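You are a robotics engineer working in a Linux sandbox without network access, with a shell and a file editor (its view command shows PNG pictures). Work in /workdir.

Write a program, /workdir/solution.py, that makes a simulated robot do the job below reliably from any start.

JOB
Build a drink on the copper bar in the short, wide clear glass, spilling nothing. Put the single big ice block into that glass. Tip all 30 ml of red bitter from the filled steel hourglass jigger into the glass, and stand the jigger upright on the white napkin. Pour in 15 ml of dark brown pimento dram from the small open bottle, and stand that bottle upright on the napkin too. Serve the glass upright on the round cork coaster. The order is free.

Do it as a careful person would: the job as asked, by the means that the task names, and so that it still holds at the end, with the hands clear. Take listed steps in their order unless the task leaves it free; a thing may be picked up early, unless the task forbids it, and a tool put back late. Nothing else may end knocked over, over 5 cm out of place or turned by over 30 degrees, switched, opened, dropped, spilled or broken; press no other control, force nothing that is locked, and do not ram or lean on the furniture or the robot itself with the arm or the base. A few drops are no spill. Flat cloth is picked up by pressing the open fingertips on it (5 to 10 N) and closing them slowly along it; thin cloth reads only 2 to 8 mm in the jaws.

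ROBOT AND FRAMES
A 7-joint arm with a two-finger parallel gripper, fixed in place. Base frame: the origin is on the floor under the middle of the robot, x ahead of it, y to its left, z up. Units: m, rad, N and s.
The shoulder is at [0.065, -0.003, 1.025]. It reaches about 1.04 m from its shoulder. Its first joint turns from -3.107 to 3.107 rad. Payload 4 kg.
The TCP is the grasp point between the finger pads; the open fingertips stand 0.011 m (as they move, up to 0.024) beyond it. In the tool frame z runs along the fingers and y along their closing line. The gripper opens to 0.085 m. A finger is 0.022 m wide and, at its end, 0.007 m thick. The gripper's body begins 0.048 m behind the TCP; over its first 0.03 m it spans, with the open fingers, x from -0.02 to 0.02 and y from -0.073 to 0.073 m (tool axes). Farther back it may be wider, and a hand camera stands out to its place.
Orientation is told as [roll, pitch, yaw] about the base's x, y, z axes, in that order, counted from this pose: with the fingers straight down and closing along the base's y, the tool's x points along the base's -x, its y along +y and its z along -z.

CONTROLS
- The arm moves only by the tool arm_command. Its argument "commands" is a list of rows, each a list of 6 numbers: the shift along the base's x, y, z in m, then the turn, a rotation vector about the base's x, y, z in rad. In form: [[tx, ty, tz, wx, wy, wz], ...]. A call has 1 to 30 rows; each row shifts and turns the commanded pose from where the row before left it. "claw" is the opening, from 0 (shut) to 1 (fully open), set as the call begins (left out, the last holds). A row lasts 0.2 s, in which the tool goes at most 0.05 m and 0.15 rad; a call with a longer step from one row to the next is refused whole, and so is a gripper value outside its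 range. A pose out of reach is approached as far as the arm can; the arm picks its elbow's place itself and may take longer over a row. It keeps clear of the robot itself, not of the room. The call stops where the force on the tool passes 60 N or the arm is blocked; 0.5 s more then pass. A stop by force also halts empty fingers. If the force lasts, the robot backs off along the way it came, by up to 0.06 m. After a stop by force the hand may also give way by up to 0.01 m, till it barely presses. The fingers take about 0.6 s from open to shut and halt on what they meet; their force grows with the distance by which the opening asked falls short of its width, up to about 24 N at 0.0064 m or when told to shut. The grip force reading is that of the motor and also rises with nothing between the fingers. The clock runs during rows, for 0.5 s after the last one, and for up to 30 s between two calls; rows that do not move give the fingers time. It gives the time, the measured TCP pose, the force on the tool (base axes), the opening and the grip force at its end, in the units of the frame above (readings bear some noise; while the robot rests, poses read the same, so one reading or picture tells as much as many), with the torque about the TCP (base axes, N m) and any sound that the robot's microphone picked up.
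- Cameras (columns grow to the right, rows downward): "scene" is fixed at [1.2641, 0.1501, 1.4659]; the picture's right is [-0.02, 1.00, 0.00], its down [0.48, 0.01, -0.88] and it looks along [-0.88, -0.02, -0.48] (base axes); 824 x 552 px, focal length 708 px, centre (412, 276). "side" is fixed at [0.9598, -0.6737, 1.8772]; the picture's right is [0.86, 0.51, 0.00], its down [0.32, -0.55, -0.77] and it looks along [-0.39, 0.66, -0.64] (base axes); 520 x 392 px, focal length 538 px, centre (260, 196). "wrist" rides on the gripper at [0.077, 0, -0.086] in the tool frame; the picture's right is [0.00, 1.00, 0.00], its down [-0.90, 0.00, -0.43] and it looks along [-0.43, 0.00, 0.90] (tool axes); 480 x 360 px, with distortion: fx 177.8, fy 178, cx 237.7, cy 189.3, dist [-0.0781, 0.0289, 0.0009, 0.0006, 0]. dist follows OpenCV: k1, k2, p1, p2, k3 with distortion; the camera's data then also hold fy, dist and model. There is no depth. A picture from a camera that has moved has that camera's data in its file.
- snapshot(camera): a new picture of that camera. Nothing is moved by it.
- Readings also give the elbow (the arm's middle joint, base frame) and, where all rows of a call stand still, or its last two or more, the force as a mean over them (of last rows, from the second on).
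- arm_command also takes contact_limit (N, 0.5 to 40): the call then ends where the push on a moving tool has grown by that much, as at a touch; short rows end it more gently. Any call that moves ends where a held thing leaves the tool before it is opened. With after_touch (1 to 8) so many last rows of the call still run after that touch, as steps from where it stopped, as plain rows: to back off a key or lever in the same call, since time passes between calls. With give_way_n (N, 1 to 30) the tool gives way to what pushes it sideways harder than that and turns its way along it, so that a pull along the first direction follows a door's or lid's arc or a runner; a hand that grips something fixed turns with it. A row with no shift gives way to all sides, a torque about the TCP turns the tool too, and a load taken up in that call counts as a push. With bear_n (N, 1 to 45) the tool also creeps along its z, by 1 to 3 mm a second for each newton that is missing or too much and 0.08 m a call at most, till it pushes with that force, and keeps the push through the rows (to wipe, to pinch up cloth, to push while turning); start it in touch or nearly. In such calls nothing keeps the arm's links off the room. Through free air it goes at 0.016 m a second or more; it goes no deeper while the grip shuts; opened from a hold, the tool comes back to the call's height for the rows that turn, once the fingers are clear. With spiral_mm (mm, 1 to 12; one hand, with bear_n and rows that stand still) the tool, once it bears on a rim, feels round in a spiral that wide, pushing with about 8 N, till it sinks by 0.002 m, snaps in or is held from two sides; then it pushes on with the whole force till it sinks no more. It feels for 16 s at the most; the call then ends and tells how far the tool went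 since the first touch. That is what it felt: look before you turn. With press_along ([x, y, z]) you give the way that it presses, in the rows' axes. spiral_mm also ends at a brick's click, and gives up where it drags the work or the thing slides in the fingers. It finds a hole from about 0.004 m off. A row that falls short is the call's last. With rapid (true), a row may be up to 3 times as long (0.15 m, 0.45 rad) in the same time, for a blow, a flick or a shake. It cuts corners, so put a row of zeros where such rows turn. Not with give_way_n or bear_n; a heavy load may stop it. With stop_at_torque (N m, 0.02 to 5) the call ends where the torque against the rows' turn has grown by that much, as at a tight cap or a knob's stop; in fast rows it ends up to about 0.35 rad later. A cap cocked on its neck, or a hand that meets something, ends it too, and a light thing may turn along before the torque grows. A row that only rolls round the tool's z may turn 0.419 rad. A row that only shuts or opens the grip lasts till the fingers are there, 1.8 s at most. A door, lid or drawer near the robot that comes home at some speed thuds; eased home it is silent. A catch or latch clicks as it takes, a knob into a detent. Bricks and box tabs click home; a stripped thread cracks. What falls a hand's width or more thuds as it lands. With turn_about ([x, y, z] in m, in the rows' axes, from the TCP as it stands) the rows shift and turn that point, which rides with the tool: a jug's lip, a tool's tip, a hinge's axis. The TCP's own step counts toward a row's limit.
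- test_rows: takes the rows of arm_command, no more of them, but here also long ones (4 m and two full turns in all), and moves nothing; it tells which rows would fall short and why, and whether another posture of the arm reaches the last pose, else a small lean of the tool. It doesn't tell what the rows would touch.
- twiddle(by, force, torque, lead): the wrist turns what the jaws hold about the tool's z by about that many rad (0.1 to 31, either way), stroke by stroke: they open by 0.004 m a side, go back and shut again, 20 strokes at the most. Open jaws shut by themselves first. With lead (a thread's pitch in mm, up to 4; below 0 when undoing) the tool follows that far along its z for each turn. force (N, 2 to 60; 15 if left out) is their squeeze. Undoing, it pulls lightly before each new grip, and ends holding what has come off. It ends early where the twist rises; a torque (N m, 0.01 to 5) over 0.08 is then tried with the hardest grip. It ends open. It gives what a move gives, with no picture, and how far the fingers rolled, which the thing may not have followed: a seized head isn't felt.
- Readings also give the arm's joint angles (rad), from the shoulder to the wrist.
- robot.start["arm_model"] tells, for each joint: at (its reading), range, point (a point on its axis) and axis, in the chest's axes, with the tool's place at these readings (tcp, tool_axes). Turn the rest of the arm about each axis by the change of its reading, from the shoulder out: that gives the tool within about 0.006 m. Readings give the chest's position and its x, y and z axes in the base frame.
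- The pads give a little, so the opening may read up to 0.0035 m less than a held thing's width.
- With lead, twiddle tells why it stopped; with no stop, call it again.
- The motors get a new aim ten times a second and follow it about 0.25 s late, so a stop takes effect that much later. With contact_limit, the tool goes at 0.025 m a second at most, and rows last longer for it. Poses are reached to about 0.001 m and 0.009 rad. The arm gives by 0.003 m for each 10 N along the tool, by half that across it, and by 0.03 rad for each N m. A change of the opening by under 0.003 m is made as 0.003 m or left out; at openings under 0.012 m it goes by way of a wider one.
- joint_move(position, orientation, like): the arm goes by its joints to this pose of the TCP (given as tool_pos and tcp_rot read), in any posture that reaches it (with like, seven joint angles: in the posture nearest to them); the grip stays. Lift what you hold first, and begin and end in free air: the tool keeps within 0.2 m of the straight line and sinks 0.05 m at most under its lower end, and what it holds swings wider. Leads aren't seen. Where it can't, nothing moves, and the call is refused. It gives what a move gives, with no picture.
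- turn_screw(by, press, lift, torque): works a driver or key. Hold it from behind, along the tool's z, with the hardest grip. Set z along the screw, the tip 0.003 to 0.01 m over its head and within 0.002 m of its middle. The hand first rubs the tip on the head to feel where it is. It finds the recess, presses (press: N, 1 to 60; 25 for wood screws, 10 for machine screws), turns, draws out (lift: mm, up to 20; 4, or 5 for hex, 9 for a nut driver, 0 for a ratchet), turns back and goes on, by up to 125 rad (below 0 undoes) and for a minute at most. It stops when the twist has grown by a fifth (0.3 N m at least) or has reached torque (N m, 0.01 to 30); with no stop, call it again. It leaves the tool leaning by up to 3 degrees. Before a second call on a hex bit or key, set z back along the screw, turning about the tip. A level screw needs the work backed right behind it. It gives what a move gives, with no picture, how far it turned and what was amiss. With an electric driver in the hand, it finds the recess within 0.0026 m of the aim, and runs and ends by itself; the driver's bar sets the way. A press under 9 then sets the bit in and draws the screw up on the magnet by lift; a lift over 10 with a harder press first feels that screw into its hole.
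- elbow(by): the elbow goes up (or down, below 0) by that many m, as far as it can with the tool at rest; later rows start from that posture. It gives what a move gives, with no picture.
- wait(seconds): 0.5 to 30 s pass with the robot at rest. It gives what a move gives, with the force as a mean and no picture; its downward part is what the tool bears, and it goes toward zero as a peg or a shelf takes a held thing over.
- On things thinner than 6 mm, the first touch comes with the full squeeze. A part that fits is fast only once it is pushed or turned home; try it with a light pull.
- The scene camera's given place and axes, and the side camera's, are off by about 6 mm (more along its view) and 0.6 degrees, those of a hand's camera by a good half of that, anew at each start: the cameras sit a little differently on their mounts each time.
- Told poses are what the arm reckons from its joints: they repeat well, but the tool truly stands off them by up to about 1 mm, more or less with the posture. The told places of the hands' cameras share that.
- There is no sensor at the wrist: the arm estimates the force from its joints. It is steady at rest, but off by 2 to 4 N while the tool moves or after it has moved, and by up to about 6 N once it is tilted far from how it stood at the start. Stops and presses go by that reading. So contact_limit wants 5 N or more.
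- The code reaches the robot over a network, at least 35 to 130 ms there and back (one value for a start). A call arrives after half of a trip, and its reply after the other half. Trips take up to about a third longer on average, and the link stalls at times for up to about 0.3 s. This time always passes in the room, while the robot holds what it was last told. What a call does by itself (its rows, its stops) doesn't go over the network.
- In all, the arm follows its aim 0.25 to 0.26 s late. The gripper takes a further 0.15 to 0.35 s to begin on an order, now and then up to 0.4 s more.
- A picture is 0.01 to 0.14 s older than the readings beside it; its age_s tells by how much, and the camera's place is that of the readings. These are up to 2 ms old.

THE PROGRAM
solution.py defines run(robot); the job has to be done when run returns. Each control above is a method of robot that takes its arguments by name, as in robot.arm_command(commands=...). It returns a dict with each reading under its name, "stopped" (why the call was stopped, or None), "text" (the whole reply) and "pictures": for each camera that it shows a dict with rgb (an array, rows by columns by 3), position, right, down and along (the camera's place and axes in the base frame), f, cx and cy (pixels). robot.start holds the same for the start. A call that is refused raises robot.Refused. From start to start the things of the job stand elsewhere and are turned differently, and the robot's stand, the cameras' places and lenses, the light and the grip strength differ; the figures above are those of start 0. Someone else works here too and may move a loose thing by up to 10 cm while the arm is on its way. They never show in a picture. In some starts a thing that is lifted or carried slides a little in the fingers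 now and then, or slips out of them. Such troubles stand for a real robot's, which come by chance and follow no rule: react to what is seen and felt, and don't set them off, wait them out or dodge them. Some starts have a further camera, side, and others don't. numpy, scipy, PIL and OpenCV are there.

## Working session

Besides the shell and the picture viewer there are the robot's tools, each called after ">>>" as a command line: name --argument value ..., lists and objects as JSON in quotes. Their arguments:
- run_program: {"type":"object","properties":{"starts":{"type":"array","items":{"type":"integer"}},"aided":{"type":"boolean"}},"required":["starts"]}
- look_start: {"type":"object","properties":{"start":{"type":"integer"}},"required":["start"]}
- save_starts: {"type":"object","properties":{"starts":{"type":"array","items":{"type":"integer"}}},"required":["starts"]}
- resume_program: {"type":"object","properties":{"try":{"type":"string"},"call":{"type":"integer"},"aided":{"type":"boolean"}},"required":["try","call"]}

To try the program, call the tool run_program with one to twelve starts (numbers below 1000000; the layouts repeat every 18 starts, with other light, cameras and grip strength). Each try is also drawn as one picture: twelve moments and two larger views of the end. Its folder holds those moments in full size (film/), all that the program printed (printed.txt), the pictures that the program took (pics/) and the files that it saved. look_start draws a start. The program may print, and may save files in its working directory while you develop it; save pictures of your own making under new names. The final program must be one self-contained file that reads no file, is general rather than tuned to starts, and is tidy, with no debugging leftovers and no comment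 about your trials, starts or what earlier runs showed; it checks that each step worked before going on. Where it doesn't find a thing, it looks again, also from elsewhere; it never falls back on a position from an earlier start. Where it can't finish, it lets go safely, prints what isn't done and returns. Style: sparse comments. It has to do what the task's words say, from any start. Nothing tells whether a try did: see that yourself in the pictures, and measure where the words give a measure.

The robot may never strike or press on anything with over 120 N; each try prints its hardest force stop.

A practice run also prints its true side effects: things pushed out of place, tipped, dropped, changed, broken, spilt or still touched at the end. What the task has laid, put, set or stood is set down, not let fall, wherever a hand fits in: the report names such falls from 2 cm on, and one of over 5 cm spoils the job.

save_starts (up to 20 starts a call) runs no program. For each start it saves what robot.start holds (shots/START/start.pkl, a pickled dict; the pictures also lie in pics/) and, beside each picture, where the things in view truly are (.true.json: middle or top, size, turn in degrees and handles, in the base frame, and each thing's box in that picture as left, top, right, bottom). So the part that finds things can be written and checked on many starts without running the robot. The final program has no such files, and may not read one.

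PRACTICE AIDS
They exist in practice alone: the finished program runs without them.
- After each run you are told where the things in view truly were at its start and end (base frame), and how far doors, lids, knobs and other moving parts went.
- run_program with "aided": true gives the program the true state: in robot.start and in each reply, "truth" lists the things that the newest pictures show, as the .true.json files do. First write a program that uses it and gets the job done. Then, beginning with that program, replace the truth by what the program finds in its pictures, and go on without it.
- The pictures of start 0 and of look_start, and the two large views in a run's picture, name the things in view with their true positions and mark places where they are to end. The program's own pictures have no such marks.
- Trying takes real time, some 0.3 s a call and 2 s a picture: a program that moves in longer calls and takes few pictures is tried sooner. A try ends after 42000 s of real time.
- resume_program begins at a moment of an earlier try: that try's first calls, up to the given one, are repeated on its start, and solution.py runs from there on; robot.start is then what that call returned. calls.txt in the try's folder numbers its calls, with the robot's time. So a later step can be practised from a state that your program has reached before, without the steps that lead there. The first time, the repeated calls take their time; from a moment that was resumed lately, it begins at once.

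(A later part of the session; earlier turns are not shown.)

```bash
cd /workdir && cat runs/019_start0/log.txt | cut -c1-200; echo; grep -vE "seek" runs/019_start2/log.txt | cut -c1-160
```

```text
[0 0.0 0] TRUTH moved dropper cap [0.415, 0.641, 1.005] -> [0.455, 0.644, 1.005] tilt 0 last seen 0.0 tcp None
[1 0.0 0] REFUSED joint_move it found no way there; nothing moved
[2 0.0 0] REFUSED joint_move it found no way there; nothing moved
[3 0.0 0] REFUSED joint_move it found no way there; nothing moved
[4 0.0 0] REFUSED joint_move it found no way there; nothing moved
[23 23.6 25] TRUTH moved ice cube [0.609, -0.233, 0.962] -> [0.609, -0.186, 0.962] tilt 0 last seen 23.6 tcp [ 0.297 -0.237  1.34 ]
[24 24.4 26] TRUTH moved ice cube [0.609, -0.186, 0.962] -> [0.609, -0.233, 0.962] tilt 0 last seen 23.6 tcp [ 0.474 -0.29   1.33 ]
[24 24.4 26] TRUTH moved ice cube [0.609, -0.233, 0.962] -> [0.609, -0.186, 0.962] tilt 0 last seen 24.4 tcp [ 0.474 -0.29   1.33 ]
[25 24.4 26] TRUTH moved ice cube [0.609, -0.186, 0.962] -> [0.609, -0.233, 0.962] tilt 0 last seen 24.4 tcp [ 0.473 -0.29   1.33 ]
[26 26.1 28] TRUTH moved ice cube [0.609, -0.233, 0.962] -> [0.609, -0.186, 0.962] tilt 0 last seen 24.4 tcp [ 0.473 -0.29   1.33 ]
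[26 26.1 28] TRUTH moved ice cube [0.609, -0.186, 0.962] -> [0.65, -0.163, 0.962] tilt 0 last seen 26.1 tcp [ 0.473 -0.29   1.33 ]
[26 26.1 28] TRUTH moved ice cube [0.65, -0.163, 0.962] -> [0.609, -0.233, 0.962] tilt 0 last seen 26.1 tcp [ 0.473 -0.29   1.33 ]
[26 26.1 28] TRUTH moved ice cube [0.609, -0.233, 0.962] -> [0.65, -0.21, 0.962] tilt 0 last seen 26.1 tcp [ 0.473 -0.29   1.33 ]
[26 26.1 28] TRUTH moved ice cube [0.65, -0.21, 0.962] -> [0.691, -0.186, 0.962] tilt 0 last seen 26.1 tcp [ 0.473 -0.29   1.33 ]
[26 26.1 28] TRUTH moved ice cube [0.691, -0.186, 0.962] -> [0.65, -0.257, 0.962] tilt 0 last seen 26.1 tcp [ 0.473 -0.29   1.33 ]
[27 26.9 29] TRUTH moved ice cube [0.65, -0.257, 0.962] -> [0.609, -0.186, 0.962] tilt 0 last seen 26.1 tcp [ 0.543 -0.147  1.33 ]
[27 26.9 29] TRUTH moved ice cube [0.609, -0.186, 0.962] -> [0.65, -0.163, 0.962] tilt 0 last seen 26.9 tcp [ 0.543 -0.147  1.33 ]
[27 26.9 29] TRUTH moved ice cube [0.65, -0.163, 0.962] -> [0.609, -0.233, 0.962] tilt 0 last seen 26.9 tcp [ 0.543 -0.147  1.33 ]
[27 26.9 29] TRUTH moved ice cube [0.609, -0.233, 0.962] -> [0.65, -0.21, 0.962] tilt 0 last seen 26.9 tcp [ 0.543 -0.147  1.33 ]
[27 26.9 29] TRUTH moved ice cube [0.65, -0.21, 0.962] -> [0.691, -0.186, 0.962] tilt 0 last seen 26.9 tcp [ 0.543 -0.147  1.33 ]
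[27 26.9 29] TRUTH moved ice cube [0.691, -0.186, 0.962] -> [0.65, -0.257, 0.962] tilt 0 last seen 26.9 tcp [ 0.543 -0.147  1.33 ]
[28 26.9 29] TRUTH moved ice cube [0.65, -0.257, 0.962] -> [0.609, -0.186, 0.962] tilt 0 last seen 26.9 tcp [ 0.543 -0.147  1.33 ]
[28 26.9 29] TRUTH moved ice cube [0.609, -0.186, 0.962] -> [0.65, -0.163, 0.962] tilt 0 last seen 26.9 tcp [ 0.543 -0.147  1.33 ]
[28 26.9 29] TRUTH moved ice cube [0.65, -0.163, 0.962] -> [0.609, -0.233, 0.962] tilt 0 last seen 26.9 tcp [ 0.543 -0.147  1.33 ]
[28 26.9 29] TRUTH moved ice cube [0.609, -0.233, 0.962] -> [0.65, -0.21, 0.962] tilt 0 last seen 26.9 tcp [ 0.543 -0.147  1.33 ]
[28 26.9 29] TRUTH moved ice cube [0.65, -0.21, 0.962] -> [0.691, -0.186, 0.962] tilt 0 last seen 26.9 tcp [ 0.543 -0.147  1.33 ]
[28 26.9 29] TRUTH moved ice cube [0.691, -0.186, 0.962] -> [0.65, -0.257, 0.962] tilt 0 last seen 26.9 tcp [ 0.543 -0.147  1.33 ]
[29 28.5 31] TRUTH moved ice cube [0.65, -0.257, 0.962] -> [0.65, -0.163, 0.962] tilt 0 last seen 26.9 tcp [ 0.543 -0.147  1.33 ]
[29 28.5 31] TRUTH moved ice cube [0.65, -0.163, 0.962] -> [0.609, -0.186, 0.962] tilt 0 last seen 28.5 tcp [ 0.543 -0.147  1.33 ]
[29 28.5 31] TRUTH moved ice cube [0.609, -0.186, 0.962] -> [0.691, -0.186, 0.962] tilt 0 last seen 28.5 tcp [ 0.543 -0.147  1.33 ]
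[29 28.5 31] TRUTH moved ice cube [0.691, -0.186, 0.962] -> [0.65, -0.21, 0.962] tilt 0 last seen 28.5 tcp [ 0.543 -0.147  1.33 ]
[29 28.5 31] TRUTH moved ice cube [0.65, -0.21, 0.962] -> [0.609, -0.233, 0.962] tilt 0 last seen 28.5 tcp [ 0.543 -0.147  1.33 ]
[30 29.3 31] TRUTH moved ice cube [0.609, -0.233, 0.962] -> [0.65, -0.163, 0.962] tilt 0 last seen 28.5 tcp [0.565 0.    1.33 ]
[30 29.3 31] TRUTH moved ice cube [0.65, -0.163, 0.962] -> [0.609, -0.186, 0.962] tilt 0 last seen 29.3 tcp [0.565 0.    1.33 ]
[30 29.3 31] TRUTH moved ice cube [0.609, -0.186, 0.962] -> [0.691, -0.186, 0.962] tilt 0 last seen 29.3 tcp [0.565 0.    1.33 ]
[30 29.3 31] TRUTH moved ice cube [0.691, -0.186, 0.962] -> [0.65, -0.21, 0.962] tilt 0 last seen 29.3 tcp [0.565 0.    1.33 ]
[30 29.3 31] TRUTH moved ice cube [0.65, -0.21, 0.962] -> [0.609, -0.233, 0.962] tilt 0 last seen 29.3 tcp [0.565 0.    1.33 ]
[31 29.3 32] TRUTH moved ice cube [0.609, -0.233, 0.962] -> [0.65, -0.163, 0.962] tilt 0 last seen 29.3 tcp [0.565 0.    1.33 ]
[31 29.3 32] TRUTH moved ice cube [0.65, -0.163, 0.962] -> [0.609, -0.186, 0.962] tilt 0 last seen 29.3 tcp [0.565 0.    1.33 ]
[31 29.3 32] TRUTH moved ice cube [0.609, -0.186, 0.962] -> [0.691, -0.186, 0.962] tilt 0 last seen 29.3 tcp [0.565 0.    1.33 ]
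[31 29.3 32] TRUTH moved ice cube [0.691, -0.186, 0.962] -> [0.65, -0.21, 0.962] tilt 0 last seen 29.3 tcp [0.565 0.    1.33 ]
[31 29.3 32] TRUTH moved ice cube [0.65, -0.21, 0.962] -> [0.609, -0.233, 0.962] tilt 0 last seen 29.3 tcp [0.565 0.    1.33 ]
[38 37.4 40] TRUTH moved dropper cap [0.455, 0.644, 1.005] -> [0.415, 0.641, 1.005] tilt 0 last seen 0.0 tcp [0.473 0.29  1.33 ]
[38 37.4 40] TRUTH moved dropper cap [0.415, 0.641, 1.005] -> [0.455, 0.644, 1.005] tilt 0 last seen 37.4 tcp [0.473 0.29  1.33 ]
[38 37.4 40] TRUTH moved dropper cap [0.455, 0.644, 1.005] -> [0.494, 0.645, 1.005] tilt 0 last seen 37.4 tcp [0.473 0.29  1.33 ]
[39 38.1 41] TRUTH moved dropper cap [0.494, 0.645, 1.005] -> [0.415, 0.641, 1.005] tilt 0 last seen 37.4 tcp [0.371 0.399 1.33 ]
[39 38.1 41] TRUTH moved dropper cap [0.415, 0.641, 1.005] -> [0.455, 0.644, 1.005] tilt 0 last seen 38.1 tcp [0.371 0.399 1.33 ]
[39 38.1 41] TRUTH moved dropper cap [0.455, 0.644, 1.005] -> [0.494, 0.645, 1.005] tilt 0 last seen 38.1 tcp [0.371 0.399 1.33 ]
[40 38.1 42] TRUTH moved dropper cap [0.494, 0.645, 1.005] -> [0.415, 0.641, 1.005] tilt 0 last seen 38.1 tcp [0.371 0.398 1.33 ]
[40 38.1 42] TRUTH moved dropper cap [0.415, 0.641, 1.005] -> [0.455, 0.644, 1.005] tilt 0 last seen 38.1 tcp [0.371 0.398 1.33 ]
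[40 38.1 42] TRUTH moved dropper cap [0.455, 0.644, 1.005] -> [0.494, 0.645, 1.005] tilt 0 last seen 38.1 tcp [0.371 0.398 1.33 ]
[41 40.0 43] TRUTH moved dropper cap [0.494, 0.645, 1.005] -> [0.455, 0.644, 1.005] tilt 0 last seen 40.0 tcp [0.371 0.398 1.33 ]
[42 40.8 44] TRUTH moved dropper cap [0.455, 0.644, 1.005] -> [0.494, 0.645, 1.005] tilt 0 last seen 40.0 tcp [0.57  0.458 1.34 ]
[42 40.8 44] TRUTH moved dropper cap [0.494, 0.645, 1.005] -> [0.455, 0.644, 1.005] tilt 0 last seen 40.8 tcp [0.57  0.458 1.34 ]
[43 40.8 45] TRUTH moved dropper cap [0.455, 0.644, 1.005] -> [0.494, 0.645, 1.005] tilt 0 last seen 40.8 tcp [0.569 0.458 1.34 ]
[43 40.8 45] TRUTH moved dropper cap [0.494, 0.645, 1.005] -> [0.455, 0.644, 1.005] tilt 0 last seen 40.8 tcp [0.569 0.458 1.34 ]
[50 47.5 52] TRUTH moved ice cube [0.609, -0.233, 0.962] -> [0.691, -0.186, 0.962] tilt 0 last seen 29.3 tcp [0.735 0.119 1.34 ]
[50 47.5 52] TRUTH moved ice cube [0.691, -0.186, 0.962] -> [0.65, -0.163, 0.962] tilt 0 last seen 47.5 tcp [0.735 0.119 1.34 ]
[50 47.5 52] TRUTH moved ice cube [0.65, -0.163, 0.962] -> [0.691, -0.233, 0.962] tilt 0 last seen 47.5 tcp [0.735 0.119 1.34 ]
[50 47.5 52] TRUTH moved ice cube [0.691, -0.233, 0.962] -> [0.65, -0.21, 0.962] tilt 0 last seen 47.5 tcp [0.735 0.119 1.34 ]
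[50 47.5 52] TRUTH moved ice cube [0.65, -0.21, 0.962] -> [0.609, -0.186, 0.962] tilt 0 last seen 47.5 tcp [0.735 0.119 1.34 ]
[50 47.5 52] TRUTH moved ice cube [0.609, -0.186, 0.962] -> [0.65, -0.257, 0.962] tilt 0 last seen 47.5 tcp [0.735 0.119 1.34 ]
[50 47.5 52] TRUTH moved ice cube [0.65, -0.257, 0.962] -> [0.609, -0.233, 0.962] tilt 0 last seen 47.5 tcp [0.735 0.119 1.34 ]
[51 48.3 53] TRUTH moved ice cube [0.609, -0.233, 0.962] -> [0.691, -0.186, 0.962] tilt 0 last seen 47.5 tcp [ 0.735 -0.119  1.34 ]
[51 48.3 53] TRUTH moved ice cube [0.691, -0.186, 0.962] -> [0.65, -0.163, 0.962] tilt 0 last seen 48.3 tcp [ 0.735 -0.119  1.34 ]
[51 48.3 53] TRUTH moved ice cube [0.65, -0.163, 0.962] -> [0.691, -0.233, 0.962] tilt 0 last seen 48.3 tcp [ 0.735 -0.119  1.34 ]
[51 48.3 53] TRUTH moved ice cube [0.691, -0.233, 0.962] -> [0.65, -0.21, 0.962] tilt 0 last seen 48.3 tcp [ 0.735 -0.119  1.34 ]
[51 48.3 53] TRUTH moved ice cube [0.65, -0.21, 0.962] -> [0.609, -0.186, 0.962] tilt 0 last seen 48.3 tcp [ 0.735 -0.119  1.34 ]
[51 48.3 53] TRUTH moved ice cube [0.609, -0.186, 0.962] -> [0.65, -0.257, 0.962] tilt 0 last seen 48.3 tcp [ 0.735 -0.119  1.34 ]
[51 48.3 53] TRUTH moved ice cube [0.65, -0.257, 0.962] -> [0.609, -0.233, 0.962] tilt 0 last seen 48.3 tcp [ 0.735 -0.119  1.34 ]
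[52 48.3 53] TRUTH moved ice cube [0.609, -0.233, 0.962] -> [0.691, -0.186, 0.962] tilt 0 last seen 48.3 tcp [ 0.735 -0.119  1.34 ]
[52 48.3 53] TRUTH moved ice cube [0.691, -0.186, 0.962] -> [0.65, -0.163, 0.962] tilt 0 last seen 48.3 tcp [ 0.735 -0.119  1.34 ]
[52 48.3 53] TRUTH moved ice cube [0.65, -0.163, 0.962] -> [0.691, -0.233, 0.962] tilt 0 last seen 48.3 tcp [ 0.735 -0.119  1.34 ]
[52 48.3 53] TRUTH moved ice cube [0.691, -0.233, 0.962] -> [0.65, -0.21, 0.962] tilt 0 last seen 48.3 tcp [ 0.735 -0.119  1.34 ]
[52 48.3 53] TRUTH moved ice cube [0.65, -0.21, 0.962] -> [0.609, -0.186, 0.962] tilt 0 last seen 48.3 tcp [ 0.735 -0.119  1.34 ]
[52 48.3 53] TRUTH moved ice cube [0.609, -0.186, 0.962] -> [0.65, -0.257, 0.962] tilt 0 last seen 48.3 tcp [ 0.735 -0.119  1.34 ]
[52 48.3 53] TRUTH moved ice cube [0.65, -0.257, 0.962] -> [0.609, -0.233, 0.962] tilt 0 last seen 48.3 tcp [ 0.735 -0.119  1.34 ]
[53 50.2 55] TRUTH moved ice cube [0.609, -0.233, 0.962] -> [0.65, -0.257, 0.962] tilt 0 last seen 48.3 tcp [ 0.735 -0.119  1.34 ]
[53 50.2 55] TRUTH moved ice cube [0.65, -0.257, 0.962] -> [0.691, -0.233, 0.962] tilt 0 last seen 50.2 tcp [ 0.735 -0.119  1.34 ]
[53 50.2 55] TRUTH moved ice cube [0.691, -0.233, 0.962] -> [0.609, -0.233, 0.962] tilt 0 last seen 50.2 tcp [ 0.735 -0.119  1.34 ]
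[53 50.2 55] TRUTH moved ice cube [0.609, -0.233, 0.962] -> [0.65, -0.21, 0.962] tilt 0 last seen 50.2 tcp [ 0.735 -0.119  1.34 ]
[54 51.0 55] TRUTH moved ice cube [0.65, -0.21, 0.962] -> [0.65, -0.257, 0.962] tilt 0 last seen 50.2 tcp [ 0.653 -0.343  1.34 ]
[54 51.0 55] TRUTH moved ice cube [0.65, -0.257, 0.962] -> [0.691, -0.233, 0.962] tilt 0 last seen 51.0 tcp [ 0.653 -0.343  1.34 ]
[54 51.0 55] TRUTH moved ice cube [0.691, -0.233, 0.962] -> [0.609, -0.233, 0.962] tilt 0 last seen 51.0 tcp [ 0.653 -0.343  1.34 ]
[54 51.0 55] TRUTH moved ice cube [0.609, -0.233, 0.962] -> [0.65, -0.21, 0.962] tilt 0 last seen 51.0 tcp [ 0.653 -0.343  1.34 ]
[55 51.0 56] TRUTH moved ice cube [0.65, -0.21, 0.962] -> [0.65, -0.257, 0.962] tilt 0 last seen 51.0 tcp [ 0.653 -0.343  1.34 ]
[55 51.0 56] TRUTH moved ice cube [0.65, -0.257, 0.962] -> [0.691, -0.233, 0.962] tilt 0 last seen 51.0 tcp [ 0.653 -0.343  1.34 ]
[55 51.0 56] TRUTH moved ice cube [0.691, -0.233, 0.962] -> [0.609, -0.233, 0.962] tilt 0 last seen 51.0 tcp [ 0.653 -0.343  1.34 ]
[59 58.3 63] TRUTH moved ice cube [0.609, -0.233, 0.962] -> [0.609, -0.186, 0.962] tilt 0 last seen 56.3 tcp [ 0.428 -0.212  1.33 ]
[59 58.3 63] TRUTH moved ice cube [0.609, -0.186, 0.962] -> [0.65, -0.163, 0.962] tilt 0 last seen 58.3 tcp [ 0.428 -0.212  1.33 ]
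[59 58.3 63] TRUTH moved ice cube [0.65, -0.163, 0.962] -> [0.609, -0.233, 0.962] tilt 0 last seen 58.3 tcp [ 0.428 -0.212  1.33 ]
[59 58.3 63] TRUTH moved ice cube [0.609, -0.233, 0.962] -> [0.65, -0.21, 0.962] tilt 0 last seen 58.3 tcp [ 0.428 -0.212  1.33 ]
[60 59.1 64] TRUTH moved ice cube [0.65, -0.21, 0.962] -> [0.609, -0.186, 0.962] tilt 0 last seen 58.3 tcp [ 0.483 -0.036  1.33 ]
[60 59.1 64] TRUTH moved ice cube [0.609, -0.186, 0.962] -> [0.65, -0.163, 0.962] tilt 0 last seen 59.1 tcp [ 0.483 -0.036  1.33 ]
[60 59.1 64] TRUTH moved ice cube [0.65, -0.163, 0.962] -> [0.609, -0.233, 0.962] tilt 0 last seen 59.1 tcp [ 0.483 -0.036  1.33 ]
[60 59.1 64] TRUTH moved ice cube [0.609, -0.233, 0.962] -> [0.65, -0.21, 0.962] tilt 0 last seen 59.1 tcp [ 0.483 -0.036  1.33 ]
[61 59.1 65] TRUTH moved ice cube [0.65, -0.21, 0.962] -> [0.609, -0.186, 0.962] tilt 0 last seen 59.1 tcp [ 0.483 -0.037  1.33 ]
[61 59.1 65] TRUTH moved ice cube [0.609, -0.186, 0.962] -> [0.65, -0.163, 0.962] tilt 0 last seen 59.1 tcp [ 0.483 -0.037  1.33 ]
[61 59.1 65] TRUTH moved ice cube [0.65, -0.163, 0.962] -> [0.609, -0.233, 0.962] tilt 0 last seen 59.1 tcp [ 0.483 -0.037  1.33 ]
[61 59.1 65] TRUTH moved ice cube [0.609, -0.233, 0.962] -> [0.65, -0.21, 0.962] tilt 0 last seen 59.1 tcp [ 0.483 -0.037  1.33 ]
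[71 75.5 81] TRUTH moved ice cube [0.65, -0.21, 0.962] -> [0.609, -0.186, 0.962] tilt 0 last seen 59.1 tcp [0.459 0.146 1.33 ]
[71 75.5 81] TRUTH moved ice cube [0.609, -0.186, 0.962] -> [0.65, -0.163, 0.962] tilt 0 last seen 75.5 tcp [0.459 0.146 1.33 ]
[71 75.5 81] TRUTH moved ice cube [0.65, -0.163, 0.962] -> [0.609, -0.233, 0.962] tilt 0 last seen 75.5 tcp [0.459 0.146 1.33 ]
[71 75.5 81] TRUTH moved ice cube [0.609, -0.233, 0.962] -> [0.65, -0.21, 0.962] tilt 0 last seen 75.5 tcp [0.459 0.146 1.33 ]
[72 76.3 82] TRUTH moved ice cube [0.65, -0.21, 0.962] -> [0.609, -0.186, 0.962] tilt 0 last seen 75.5 tcp [ 0.483 -0.038  1.33 ]
[72 76.3 82] TRUTH moved ice cube [0.609, -0.186, 0.962] -> [0.65, -0.163, 0.962] tilt 0 last seen 76.3 tcp [ 0.483 -0.038  1.33 ]
[72 76.3 82] TRUTH moved ice cube [0.65, -0.163, 0.962] -> [0.609, -0.233, 0.962] tilt 0 last seen 76.3 tcp [ 0.483 -0.038  1.33 ]
[72 76.3 82] TRUTH moved ice cube [0.609, -0.233, 0.962] -> [0.65, -0.21, 0.962] tilt 0 last seen 76.3 tcp [ 0.483 -0.038  1.33 ]
[73 76.3 83] TRUTH moved ice cube [0.65, -0.21, 0.962] -> [0.609, -0.186, 0.962] tilt 0 last seen 76.3 tcp [ 0.483 -0.037  1.33 ]
[73 76.3 83] TRUTH moved ice cube [0.609, -0.186, 0.962] -> [0.65, -0.163, 0.962] tilt 0 last seen 76.3 tcp [ 0.483 -0.037  1.33 ]
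[73 76.3 83] TRUTH moved ice cube [0.65, -0.163, 0.962] -> [0.609, -0.233, 0.962] tilt 0 last seen 76.3 tcp [ 0.483 -0.037  1.33 ]
[73 76.3 83] TRUTH moved ice cube [0.609, -0.233, 0.962] -> [0.65, -0.21, 0.962] tilt 0 last seen 76.3 tcp [ 0.483 -0.037  1.33 ]
[74 76.3 98] REFUSED joint_move it found no way there; nothing moved
[75 76.3 98] REFUSED joint_move it found no way there; nothing moved
[76 76.3 99] REFUSED joint_move it found no way there; nothing moved
[77 89.3 102] TRUTH moved ice cube [0.65, -0.21, 0.962] -> [0.609, -0.186, 0.962] tilt 0 last seen 76.3 tcp [ 0.483 -0.037  1.33 ]
[77 89.3 102] TRUTH moved ice cube [0.609, -0.186, 0.962] -> [0.609, -0.233, 0.962] tilt 0 last seen 89.3 tcp [ 0.483 -0.037  1.33 ]
[78 90.1 103] TRUTH moved ice cube [0.609, -0.233, 0.962] -> [0.609, -0.186, 0.962] tilt 0 last seen 89.3 tcp [ 0.398 -0.137  1.21 ]
[78 90.1 103] TRUTH moved ice cube [0.609, -0.186, 0.962] -> [0.609, -0.233, 0.962] tilt 0 last seen 90.1 tcp [ 0.398 -0.137  1.21 ]
< truncated lines 121-1200 >
...[0.791, -0.286, 0.962] -> [0.709, -0.333, 0.962] tilt 0 last seen 330.1 tcp [ 0.629 -0.071  1.05 ]
[204 330.1 550] TRUTH moved ice cube [0.709, -0.333, 0.962] -> [0.791, -0.333, 0.962] tilt 0 last seen 330.1 tcp [ 0.629 -0.071  1.05 ]
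[205 332.0 552] TRUTH moved ice cube [0.791, -0.333, 0.962] -> [0.709, -0.286, 0.962] tilt 0 last seen 330.1 tcp [ 0.629 -0.071  1.1  ]
[205 332.0 552] TRUTH moved ice cube [0.709, -0.286, 0.962] -> [0.75, -0.263, 0.962] tilt 0 last seen 332.0 tcp [ 0.629 -0.071  1.1  ]
[205 332.0 552] TRUTH moved ice cube [0.75, -0.263, 0.962] -> [0.709, -0.333, 0.962] tilt 0 last seen 332.0 tcp [ 0.629 -0.071  1.1  ]
[205 332.0 552] TRUTH moved ice cube [0.709, -0.333, 0.962] -> [0.75, -0.31, 0.962] tilt 0 last seen 332.0 tcp [ 0.629 -0.071  1.1  ]
[205 332.0 552] TRUTH moved ice cube [0.75, -0.31, 0.962] -> [0.791, -0.286, 0.962] tilt 0 last seen 332.0 tcp [ 0.629 -0.071  1.1  ]
[206 332.0 552] TRUTH moved ice cube [0.791, -0.286, 0.962] -> [0.709, -0.286, 0.962] tilt 0 last seen 332.0 tcp [ 0.548 -0.061  1.2  ]
[206 332.0 552] TRUTH moved ice cube [0.709, -0.286, 0.962] -> [0.75, -0.263, 0.962] tilt 0 last seen 332.0 tcp [ 0.548 -0.061  1.2  ]
[206 332.0 552] TRUTH moved ice cube [0.75, -0.263, 0.962] -> [0.709, -0.333, 0.962] tilt 0 last seen 332.0 tcp [ 0.548 -0.061  1.2  ]
[206 332.0 552] TRUTH moved ice cube [0.709, -0.333, 0.962] -> [0.75, -0.31, 0.962] tilt 0 last seen 332.0 tcp [ 0.548 -0.061  1.2  ]
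[206 332.0 552] TRUTH moved ice cube [0.75, -0.31, 0.962] -> [0.791, -0.286, 0.962] tilt 0 last seen 332.0 tcp [ 0.548 -0.061  1.2  ]
[206 332.0 552] confirm ice block 0.68 seen 1.00 [0.4 0.2] -> [-2.1 -1.5]  z 0.255
[206 332.0 552] set down; q off plan by 0.05
[207 337.4 557] TRUTH moved ice cube [0.791, -0.286, 0.962] -> [0.709, -0.286, 0.962] tilt 0 last seen 332.0 tcp [ 0.548 -0.061  1.2  ]
[207 337.4 557] TRUTH moved ice cube [0.709, -0.286, 0.962] -> [0.75, -0.263, 0.962] tilt 0 last seen 337.4 tcp [ 0.548 -0.061  1.2  ]
[207 337.4 557] TRUTH moved ice cube [0.75, -0.263, 0.962] -> [0.709, -0.333, 0.962] tilt 0 last seen 337.4 tcp [ 0.548 -0.061  1.2  ]
[207 337.4 557] TRUTH moved ice cube [0.709, -0.333, 0.962] -> [0.75, -0.31, 0.962] tilt 0 last seen 337.4 tcp [ 0.548 -0.061  1.2  ]
[207 337.4 557] TRUTH moved ice cube [0.75, -0.31, 0.962] -> [0.791, -0.286, 0.962] tilt 0 last seen 337.4 tcp [ 0.548 -0.061  1.2  ]
[208 338.1 558] TRUTH moved ice cube [0.791, -0.286, 0.962] -> [0.709, -0.286, 0.962] tilt 0 last seen 337.4 tcp [ 0.52  -0.056  1.21 ]
[208 338.1 558] TRUTH moved ice cube [0.709, -0.286, 0.962] -> [0.75, -0.263, 0.962] tilt 0 last seen 338.1 tcp [ 0.52  -0.056  1.21 ]
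[208 338.1 558] TRUTH moved ice cube [0.75, -0.263, 0.962] -> [0.709, -0.333, 0.962] tilt 0 last seen 338.1 tcp [ 0.52  -0.056  1.21 ]
[208 338.1 558] TRUTH moved ice cube [0.709, -0.333, 0.962] -> [0.75, -0.31, 0.962] tilt 0 last seen 338.1 tcp [ 0.52  -0.056  1.21 ]
[208 338.1 558] TRUTH moved ice cube [0.75, -0.31, 0.962] -> [0.791, -0.286, 0.962] tilt 0 last seen 338.1 tcp [ 0.52  -0.056  1.21 ]
[209 338.1 558] TRUTH moved ice cube [0.791, -0.286, 0.962] -> [0.709, -0.286, 0.962] tilt 0 last seen 338.1 tcp [ 0.52  -0.056  1.21 ]
[209 338.1 558] TRUTH moved ice cube [0.709, -0.286, 0.962] -> [0.75, -0.263, 0.962] tilt 0 last seen 338.1 tcp [ 0.52  -0.056  1.21 ]
[209 338.1 558] TRUTH moved ice cube [0.75, -0.263, 0.962] -> [0.709, -0.333, 0.962] tilt 0 last seen 338.1 tcp [ 0.52  -0.056  1.21 ]
[209 338.1 558] TRUTH moved ice cube [0.709, -0.333, 0.962] -> [0.75, -0.31, 0.962] tilt 0 last seen 338.1 tcp [ 0.52  -0.056  1.21 ]
[209 338.1 558] TRUTH moved ice cube [0.75, -0.31, 0.962] -> [0.791, -0.286, 0.962] tilt 0 last seen 338.1 tcp [ 0.52  -0.056  1.21 ]
[210 339.7 559] TRUTH moved ice cube [0.791, -0.286, 0.962] -> [0.75, -0.263, 0.962] tilt 0 last seen 338.1 tcp [ 0.52  -0.056  1.21 ]
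[210 339.7 559] TRUTH moved ice cube [0.75, -0.263, 0.962] -> [0.709, -0.286, 0.962] tilt 0 last seen 339.7 tcp [ 0.52  -0.056  1.21 ]
[211 340.5 560] TRUTH moved ice cube [0.709, -0.286, 0.962] -> [0.75, -0.263, 0.962] tilt 0 last seen 339.7 tcp [0.592 0.037 1.21 ]
[211 340.5 560] TRUTH moved ice cube [0.75, -0.263, 0.962] -> [0.709, -0.286, 0.962] tilt 0 last seen 340.5 tcp [0.592 0.037 1.21 ]
[212 340.5 561] TRUTH moved ice cube [0.709, -0.286, 0.962] -> [0.75, -0.263, 0.962] tilt 0 last seen 340.5 tcp [0.592 0.036 1.21 ]
[212 340.5 561] TRUTH moved ice cube [0.75, -0.263, 0.962] -> [0.709, -0.286, 0.962] tilt 0 last seen 340.5 tcp [0.592 0.036 1.21 ]
[213 341.9 562] TRUTH moved ice cube [0.709, -0.286, 0.962] -> [0.75, -0.263, 0.962] tilt 0 last seen 340.5 tcp [0.592 0.036 1.21 ]
[213 341.9 562] TRUTH moved ice cube [0.75, -0.263, 0.962] -> [0.709, -0.286, 0.962] tilt 0 last seen 341.9 tcp [0.592 0.036 1.21 ]
[213 341.9 562] TRUTH moved ice cube [0.709, -0.286, 0.962] -> [0.791, -0.286, 0.962] tilt 0 last seen 341.9 tcp [0.592 0.036 1.21 ]
[213 341.9 562] TRUTH moved ice cube [0.791, -0.286, 0.962] -> [0.75, -0.31, 0.962] tilt 0 last seen 341.9 tcp [0.592 0.036 1.21 ]
[213 341.9 562] TRUTH moved ice cube [0.75, -0.31, 0.962] -> [0.709, -0.333, 0.962] tilt 0 last seen 341.9 tcp [0.592 0.036 1.21 ]
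[214 342.7 563] TRUTH moved ice cube [0.709, -0.333, 0.962] -> [0.75, -0.263, 0.962] tilt 0 last seen 341.9 tcp [ 0.664 -0.034  1.21 ]
[214 342.7 563] TRUTH moved ice cube [0.75, -0.263, 0.962] -> [0.709, -0.286, 0.962] tilt 0 last seen 342.7 tcp [ 0.664 -0.034  1.21 ]
[214 342.7 563] TRUTH moved ice cube [0.709, -0.286, 0.962] -> [0.791, -0.286, 0.962] tilt 0 last seen 342.7 tcp [ 0.664 -0.034  1.21 ]
[214 342.7 563] TRUTH moved ice cube [0.791, -0.286, 0.962] -> [0.75, -0.31, 0.962] tilt 0 last seen 342.7 tcp [ 0.664 -0.034  1.21 ]
[214 342.7 563] TRUTH moved ice cube [0.75, -0.31, 0.962] -> [0.709, -0.333, 0.962] tilt 0 last seen 342.7 tcp [ 0.664 -0.034  1.21 ]
[215 342.7 563] TRUTH moved ice cube [0.709, -0.333, 0.962] -> [0.75, -0.263, 0.962] tilt 0 last seen 342.7 tcp [ 0.664 -0.033  1.21 ]
[215 342.7 563] TRUTH moved ice cube [0.75, -0.263, 0.962] -> [0.709, -0.286, 0.962] tilt 0 last seen 342.7 tcp [ 0.664 -0.033  1.21 ]
[215 342.7 563] TRUTH moved ice cube [0.709, -0.286, 0.962] -> [0.791, -0.286, 0.962] tilt 0 last seen 342.7 tcp [ 0.664 -0.033  1.21 ]
[215 342.7 563] TRUTH moved ice cube [0.791, -0.286, 0.962] -> [0.75, -0.31, 0.962] tilt 0 last seen 342.7 tcp [ 0.664 -0.033  1.21 ]
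[215 342.7 563] TRUTH moved ice cube [0.75, -0.31, 0.962] -> [0.709, -0.333, 0.962] tilt 0 last seen 342.7 tcp [ 0.664 -0.033  1.21 ]
[216 343.9 564] TRUTH moved ice cube [0.709, -0.333, 0.962] -> [0.709, -0.286, 0.962] tilt 0 last seen 342.7 tcp [ 0.664 -0.033  1.21 ]
[216 343.9 564] TRUTH moved ice cube [0.709, -0.286, 0.962] -> [0.75, -0.263, 0.962] tilt 0 last seen 343.9 tcp [ 0.664 -0.033  1.21 ]
[216 343.9 564] TRUTH moved ice cube [0.75, -0.263, 0.962] -> [0.75, -0.31, 0.962] tilt 0 last seen 343.9 tcp [ 0.664 -0.033  1.21 ]
[216 343.9 564] TRUTH moved ice cube [0.75, -0.31, 0.962] -> [0.709, -0.333, 0.962] tilt 0 last seen 343.9 tcp [ 0.664 -0.033  1.21 ]
[216 343.9 564] TRUTH moved ice cube [0.709, -0.333, 0.962] -> [0.791, -0.286, 0.962] tilt 0 last seen 343.9 tcp [ 0.664 -0.033  1.21 ]
[216 343.9 564] TRUTH moved ice cube [0.791, -0.286, 0.962] -> [0.75, -0.357, 0.962] tilt 0 last seen 343.9 tcp [ 0.664 -0.033  1.21 ]
[217 344.7 565] TRUTH moved ice cube [0.75, -0.357, 0.962] -> [0.709, -0.286, 0.962] tilt 0 last seen 343.9 tcp [ 0.626 -0.1    1.21 ]
[217 344.7 565] TRUTH moved ice cube [0.709, -0.286, 0.962] -> [0.75, -0.263, 0.962] tilt 0 last seen 344.7 tcp [ 0.626 -0.1    1.21 ]
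[217 344.7 565] TRUTH moved ice cube [0.75, -0.263, 0.962] -> [0.75, -0.31, 0.962] tilt 0 last seen 344.7 tcp [ 0.626 -0.1    1.21 ]
[217 344.7 565] TRUTH moved ice cube [0.75, -0.31, 0.962] -> [0.709, -0.333, 0.962] tilt 0 last seen 344.7 tcp [ 0.626 -0.1    1.21 ]
[217 344.7 565] TRUTH moved ice cube [0.709, -0.333, 0.962] -> [0.791, -0.286, 0.962] tilt 0 last seen 344.7 tcp [ 0.626 -0.1    1.21 ]
[217 344.7 565] TRUTH moved ice cube [0.791, -0.286, 0.962] -> [0.75, -0.357, 0.962] tilt 0 last seen 344.7 tcp [ 0.626 -0.1    1.21 ]
[218 344.7 565] TRUTH moved ice cube [0.75, -0.357, 0.962] -> [0.709, -0.286, 0.962] tilt 0 last seen 344.7 tcp [ 0.625 -0.099  1.21 ]
[218 344.7 565] TRUTH moved ice cube [0.709, -0.286, 0.962] -> [0.75, -0.263, 0.962] tilt 0 last seen 344.7 tcp [ 0.625 -0.099  1.21 ]
[218 344.7 565] TRUTH moved ice cube [0.75, -0.263, 0.962] -> [0.75, -0.31, 0.962] tilt 0 last seen 344.7 tcp [ 0.625 -0.099  1.21 ]
[218 344.7 565] TRUTH moved ice cube [0.75, -0.31, 0.962] -> [0.709, -0.333, 0.962] tilt 0 last seen 344.7 tcp [ 0.625 -0.099  1.21 ]
[218 344.7 565] TRUTH moved ice cube [0.709, -0.333, 0.962] -> [0.791, -0.286, 0.962] tilt 0 last seen 344.7 tcp [ 0.625 -0.099  1.21 ]
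[218 344.7 565] TRUTH moved ice cube [0.791, -0.286, 0.962] -> [0.75, -0.357, 0.962] tilt 0 last seen 344.7 tcp [ 0.625 -0.099  1.21 ]
[219 346.1 566] TRUTH moved ice cube [0.75, -0.357, 0.962] -> [0.709, -0.286, 0.962] tilt 0 last seen 344.7 tcp [ 0.625 -0.099  1.21 ]
[219 346.1 566] TRUTH moved ice cube [0.709, -0.286, 0.962] -> [0.75, -0.263, 0.962] tilt 0 last seen 346.1 tcp [ 0.625 -0.099  1.21 ]
[219 346.1 566] TRUTH moved ice cube [0.75, -0.263, 0.962] -> [0.709, -0.333, 0.962] tilt 0 last seen 346.1 tcp [ 0.625 -0.099  1.21 ]
[219 346.1 566] TRUTH moved ice cube [0.709, -0.333, 0.962] -> [0.75, -0.31, 0.962] tilt 0 last seen 346.1 tcp [ 0.625 -0.099  1.21 ]
[219 346.1 566] TRUTH moved ice cube [0.75, -0.31, 0.962] -> [0.791, -0.286, 0.962] tilt 0 last seen 346.1 tcp [ 0.625 -0.099  1.21 ]
[220 346.9 567] TRUTH moved ice cube [0.791, -0.286, 0.962] -> [0.709, -0.286, 0.962] tilt 0 last seen 346.1 tcp [ 0.567 -0.163  1.21 ]
[220 346.9 567] TRUTH moved ice cube [0.709, -0.286, 0.962] -> [0.75, -0.263, 0.962] tilt 0 last seen 346.9 tcp [ 0.567 -0.163  1.21 ]
[220 346.9 567] TRUTH moved ice cube [0.75, -0.263, 0.962] -> [0.709, -0.333, 0.962] tilt 0 last seen 346.9 tcp [ 0.567 -0.163  1.21 ]
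[220 346.9 567] TRUTH moved ice cube [0.709, -0.333, 0.962] -> [0.75, -0.31, 0.962] tilt 0 last seen 346.9 tcp [ 0.567 -0.163  1.21 ]
[220 346.9 567] TRUTH moved ice cube [0.75, -0.31, 0.962] -> [0.791, -0.286, 0.962] tilt 0 last seen 346.9 tcp [ 0.567 -0.163  1.21 ]
[221 346.9 568] TRUTH moved ice cube [0.791, -0.286, 0.962] -> [0.709, -0.286, 0.962] tilt 0 last seen 346.9 tcp [ 0.567 -0.163  1.21 ]
[221 346.9 568] TRUTH moved ice cube [0.709, -0.286, 0.962] -> [0.75, -0.263, 0.962] tilt 0 last seen 346.9 tcp [ 0.567 -0.163  1.21 ]
[221 346.9 568] TRUTH moved ice cube [0.75, -0.263, 0.962] -> [0.709, -0.333, 0.962] tilt 0 last seen 346.9 tcp [ 0.567 -0.163  1.21 ]
[221 346.9 568] TRUTH moved ice cube [0.709, -0.333, 0.962] -> [0.75, -0.31, 0.962] tilt 0 last seen 346.9 tcp [ 0.567 -0.163  1.21 ]
[221 346.9 568] TRUTH moved ice cube [0.75, -0.31, 0.962] -> [0.791, -0.286, 0.962] tilt 0 last seen 346.9 tcp [ 0.567 -0.163  1.21 ]
[224 350.7 572] TRUTH moved dropper cap [0.515, 0.541, 1.005] -> [0.594, 0.545, 1.005] tilt 0 last seen 258.5 tcp [0.654 0.21  1.21 ]
[225 352.4 573] TRUTH moved dropper cap [0.594, 0.545, 1.005] -> [0.555, 0.544, 1.005] tilt 0 last seen 352.4 tcp [0.654 0.21  1.21 ]
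[225 352.4 573] TRUTH moved dropper cap [0.555, 0.544, 1.005] -> [0.515, 0.541, 1.005] tilt 0 last seen 352.4 tcp [0.654 0.21  1.21 ]
[226 353.1 574] TRUTH moved dropper cap [0.515, 0.541, 1.005] -> [0.594, 0.545, 1.005] tilt 0 last seen 352.4 tcp [0.678 0.324 1.21 ]
[226 353.1 574] TRUTH moved dropper cap [0.594, 0.545, 1.005] -> [0.555, 0.544, 1.005] tilt 0 last seen 353.1 tcp [0.678 0.324 1.21 ]
[226 353.1 574] TRUTH moved dropper cap [0.555, 0.544, 1.005] -> [0.515, 0.541, 1.005] tilt 0 last seen 353.1 tcp [0.678 0.324 1.21 ]
[227 353.1 574] TRUTH moved dropper cap [0.515, 0.541, 1.005] -> [0.594, 0.545, 1.005] tilt 0 last seen 353.1 tcp [0.678 0.324 1.21 ]
[227 353.1 574] TRUTH moved dropper cap [0.594, 0.545, 1.005] -> [0.555, 0.544, 1.005] tilt 0 last seen 353.1 tcp [0.678 0.324 1.21 ]
[227 353.1 574] TRUTH moved dropper cap [0.555, 0.544, 1.005] -> [0.515, 0.541, 1.005] tilt 0 last seen 353.1 tcp [0.678 0.324 1.21 ]
[228 355.2 576] TRUTH moved dropper cap [0.515, 0.541, 1.005] -> [0.594, 0.545, 1.005] tilt 0 last seen 353.1 tcp [0.678 0.324 1.21 ]
[228 355.2 576] TRUTH moved dropper cap [0.594, 0.545, 1.005] -> [0.555, 0.544, 1.005] tilt 0 last seen 355.2 tcp [0.678 0.324 1.21 ]
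[229 355.9 577] TRUTH moved dropper cap [0.555, 0.544, 1.005] -> [0.594, 0.545, 1.005] tilt 0 last seen 355.2 tcp [0.773 0.294 1.21 ]
[229 355.9 577] TRUTH moved dropper cap [0.594, 0.545, 1.005] -> [0.555, 0.544, 1.005] tilt 0 last seen 355.9 tcp [0.773 0.294 1.21 ]
[230 355.9 578] TRUTH moved dropper cap [0.555, 0.544, 1.005] -> [0.594, 0.545, 1.005] tilt 0 last seen 355.9 tcp [0.773 0.294 1.21 ]
[240 365.5 589] TRUTH moved dropper cap [0.594, 0.545, 1.005] -> [0.555, 0.544, 1.005] tilt 0 last seen 365.5 tcp [0.587 0.147 1.21 ]
[240 365.5 589] TRUTH moved dropper cap [0.555, 0.544, 1.005] -> [0.515, 0.541, 1.005] tilt 0 last seen 365.5 tcp [0.587 0.147 1.21 ]
[241 366.3 590] TRUTH moved dropper cap [0.515, 0.541, 1.005] -> [0.594, 0.545, 1.005] tilt 0 last seen 365.5 tcp [0.619 0.259 1.21 ]
[241 366.3 590] TRUTH moved dropper cap [0.594, 0.545, 1.005] -> [0.555, 0.544, 1.005] tilt 0 last seen 366.3 tcp [0.619 0.259 1.21 ]
[241 366.3 590] TRUTH moved dropper cap [0.555, 0.544, 1.005] -> [0.515, 0.541, 1.005] tilt 0 last seen 366.3 tcp [0.619 0.259 1.21 ]
[242 366.3 590] TRUTH moved dropper cap [0.515, 0.541, 1.005] -> [0.594, 0.545, 1.005] tilt 0 last seen 366.3 tcp [0.619 0.259 1.21 ]
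[242 366.3 590] TRUTH moved dropper cap [0.594, 0.545, 1.005] -> [0.555, 0.544, 1.005] tilt 0 last seen 366.3 tcp [0.619 0.259 1.21 ]
[242 366.3 590] TRUTH moved dropper cap [0.555, 0.544, 1.005] -> [0.515, 0.541, 1.005] tilt 0 last seen 366.3 tcp [0.619 0.259 1.21 ]
[243 367.9 592] TRUTH moved dropper cap [0.515, 0.541, 1.005] -> [0.594, 0.545, 1.005] tilt 0 last seen 366.3 tcp [0.619 0.259 1.21 ]
[243 367.9 592] TRUTH moved dropper cap [0.594, 0.545, 1.005] -> [0.555, 0.544, 1.005] tilt 0 last seen 367.9 tcp [0.619 0.259 1.21 ]
[244 368.6 592] TRUTH moved dropper cap [0.555, 0.544, 1.005] -> [0.594, 0.545, 1.005] tilt 0 last seen 367.9 tcp [0.712 0.223 1.21 ]
[244 368.6 592] TRUTH moved dropper cap [0.594, 0.545, 1.005] -> [0.555, 0.544, 1.005] tilt 0 last seen 368.6 tcp [0.712 0.223 1.21 ]
[245 368.6 593] TRUTH moved dropper cap [0.555, 0.544, 1.005] -> [0.594, 0.545, 1.005] tilt 0 last seen 368.6 tcp [0.712 0.223 1.21 ]
[245 368.6 593] TRUTH moved dropper cap [0.594, 0.545, 1.005] -> [0.555, 0.544, 1.005] tilt 0 last seen 368.6 tcp [0.712 0.223 1.21 ]
[249 372.1 597] TRUTH moved ice cube [0.791, -0.286, 0.962] -> [0.75, -0.263, 0.962] tilt 0 last seen 346.9 tcp [0.701 0.148 1.21 ]
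[251 372.8 598] PRINT The drink is built and served.
[251 372.8 598] END
```

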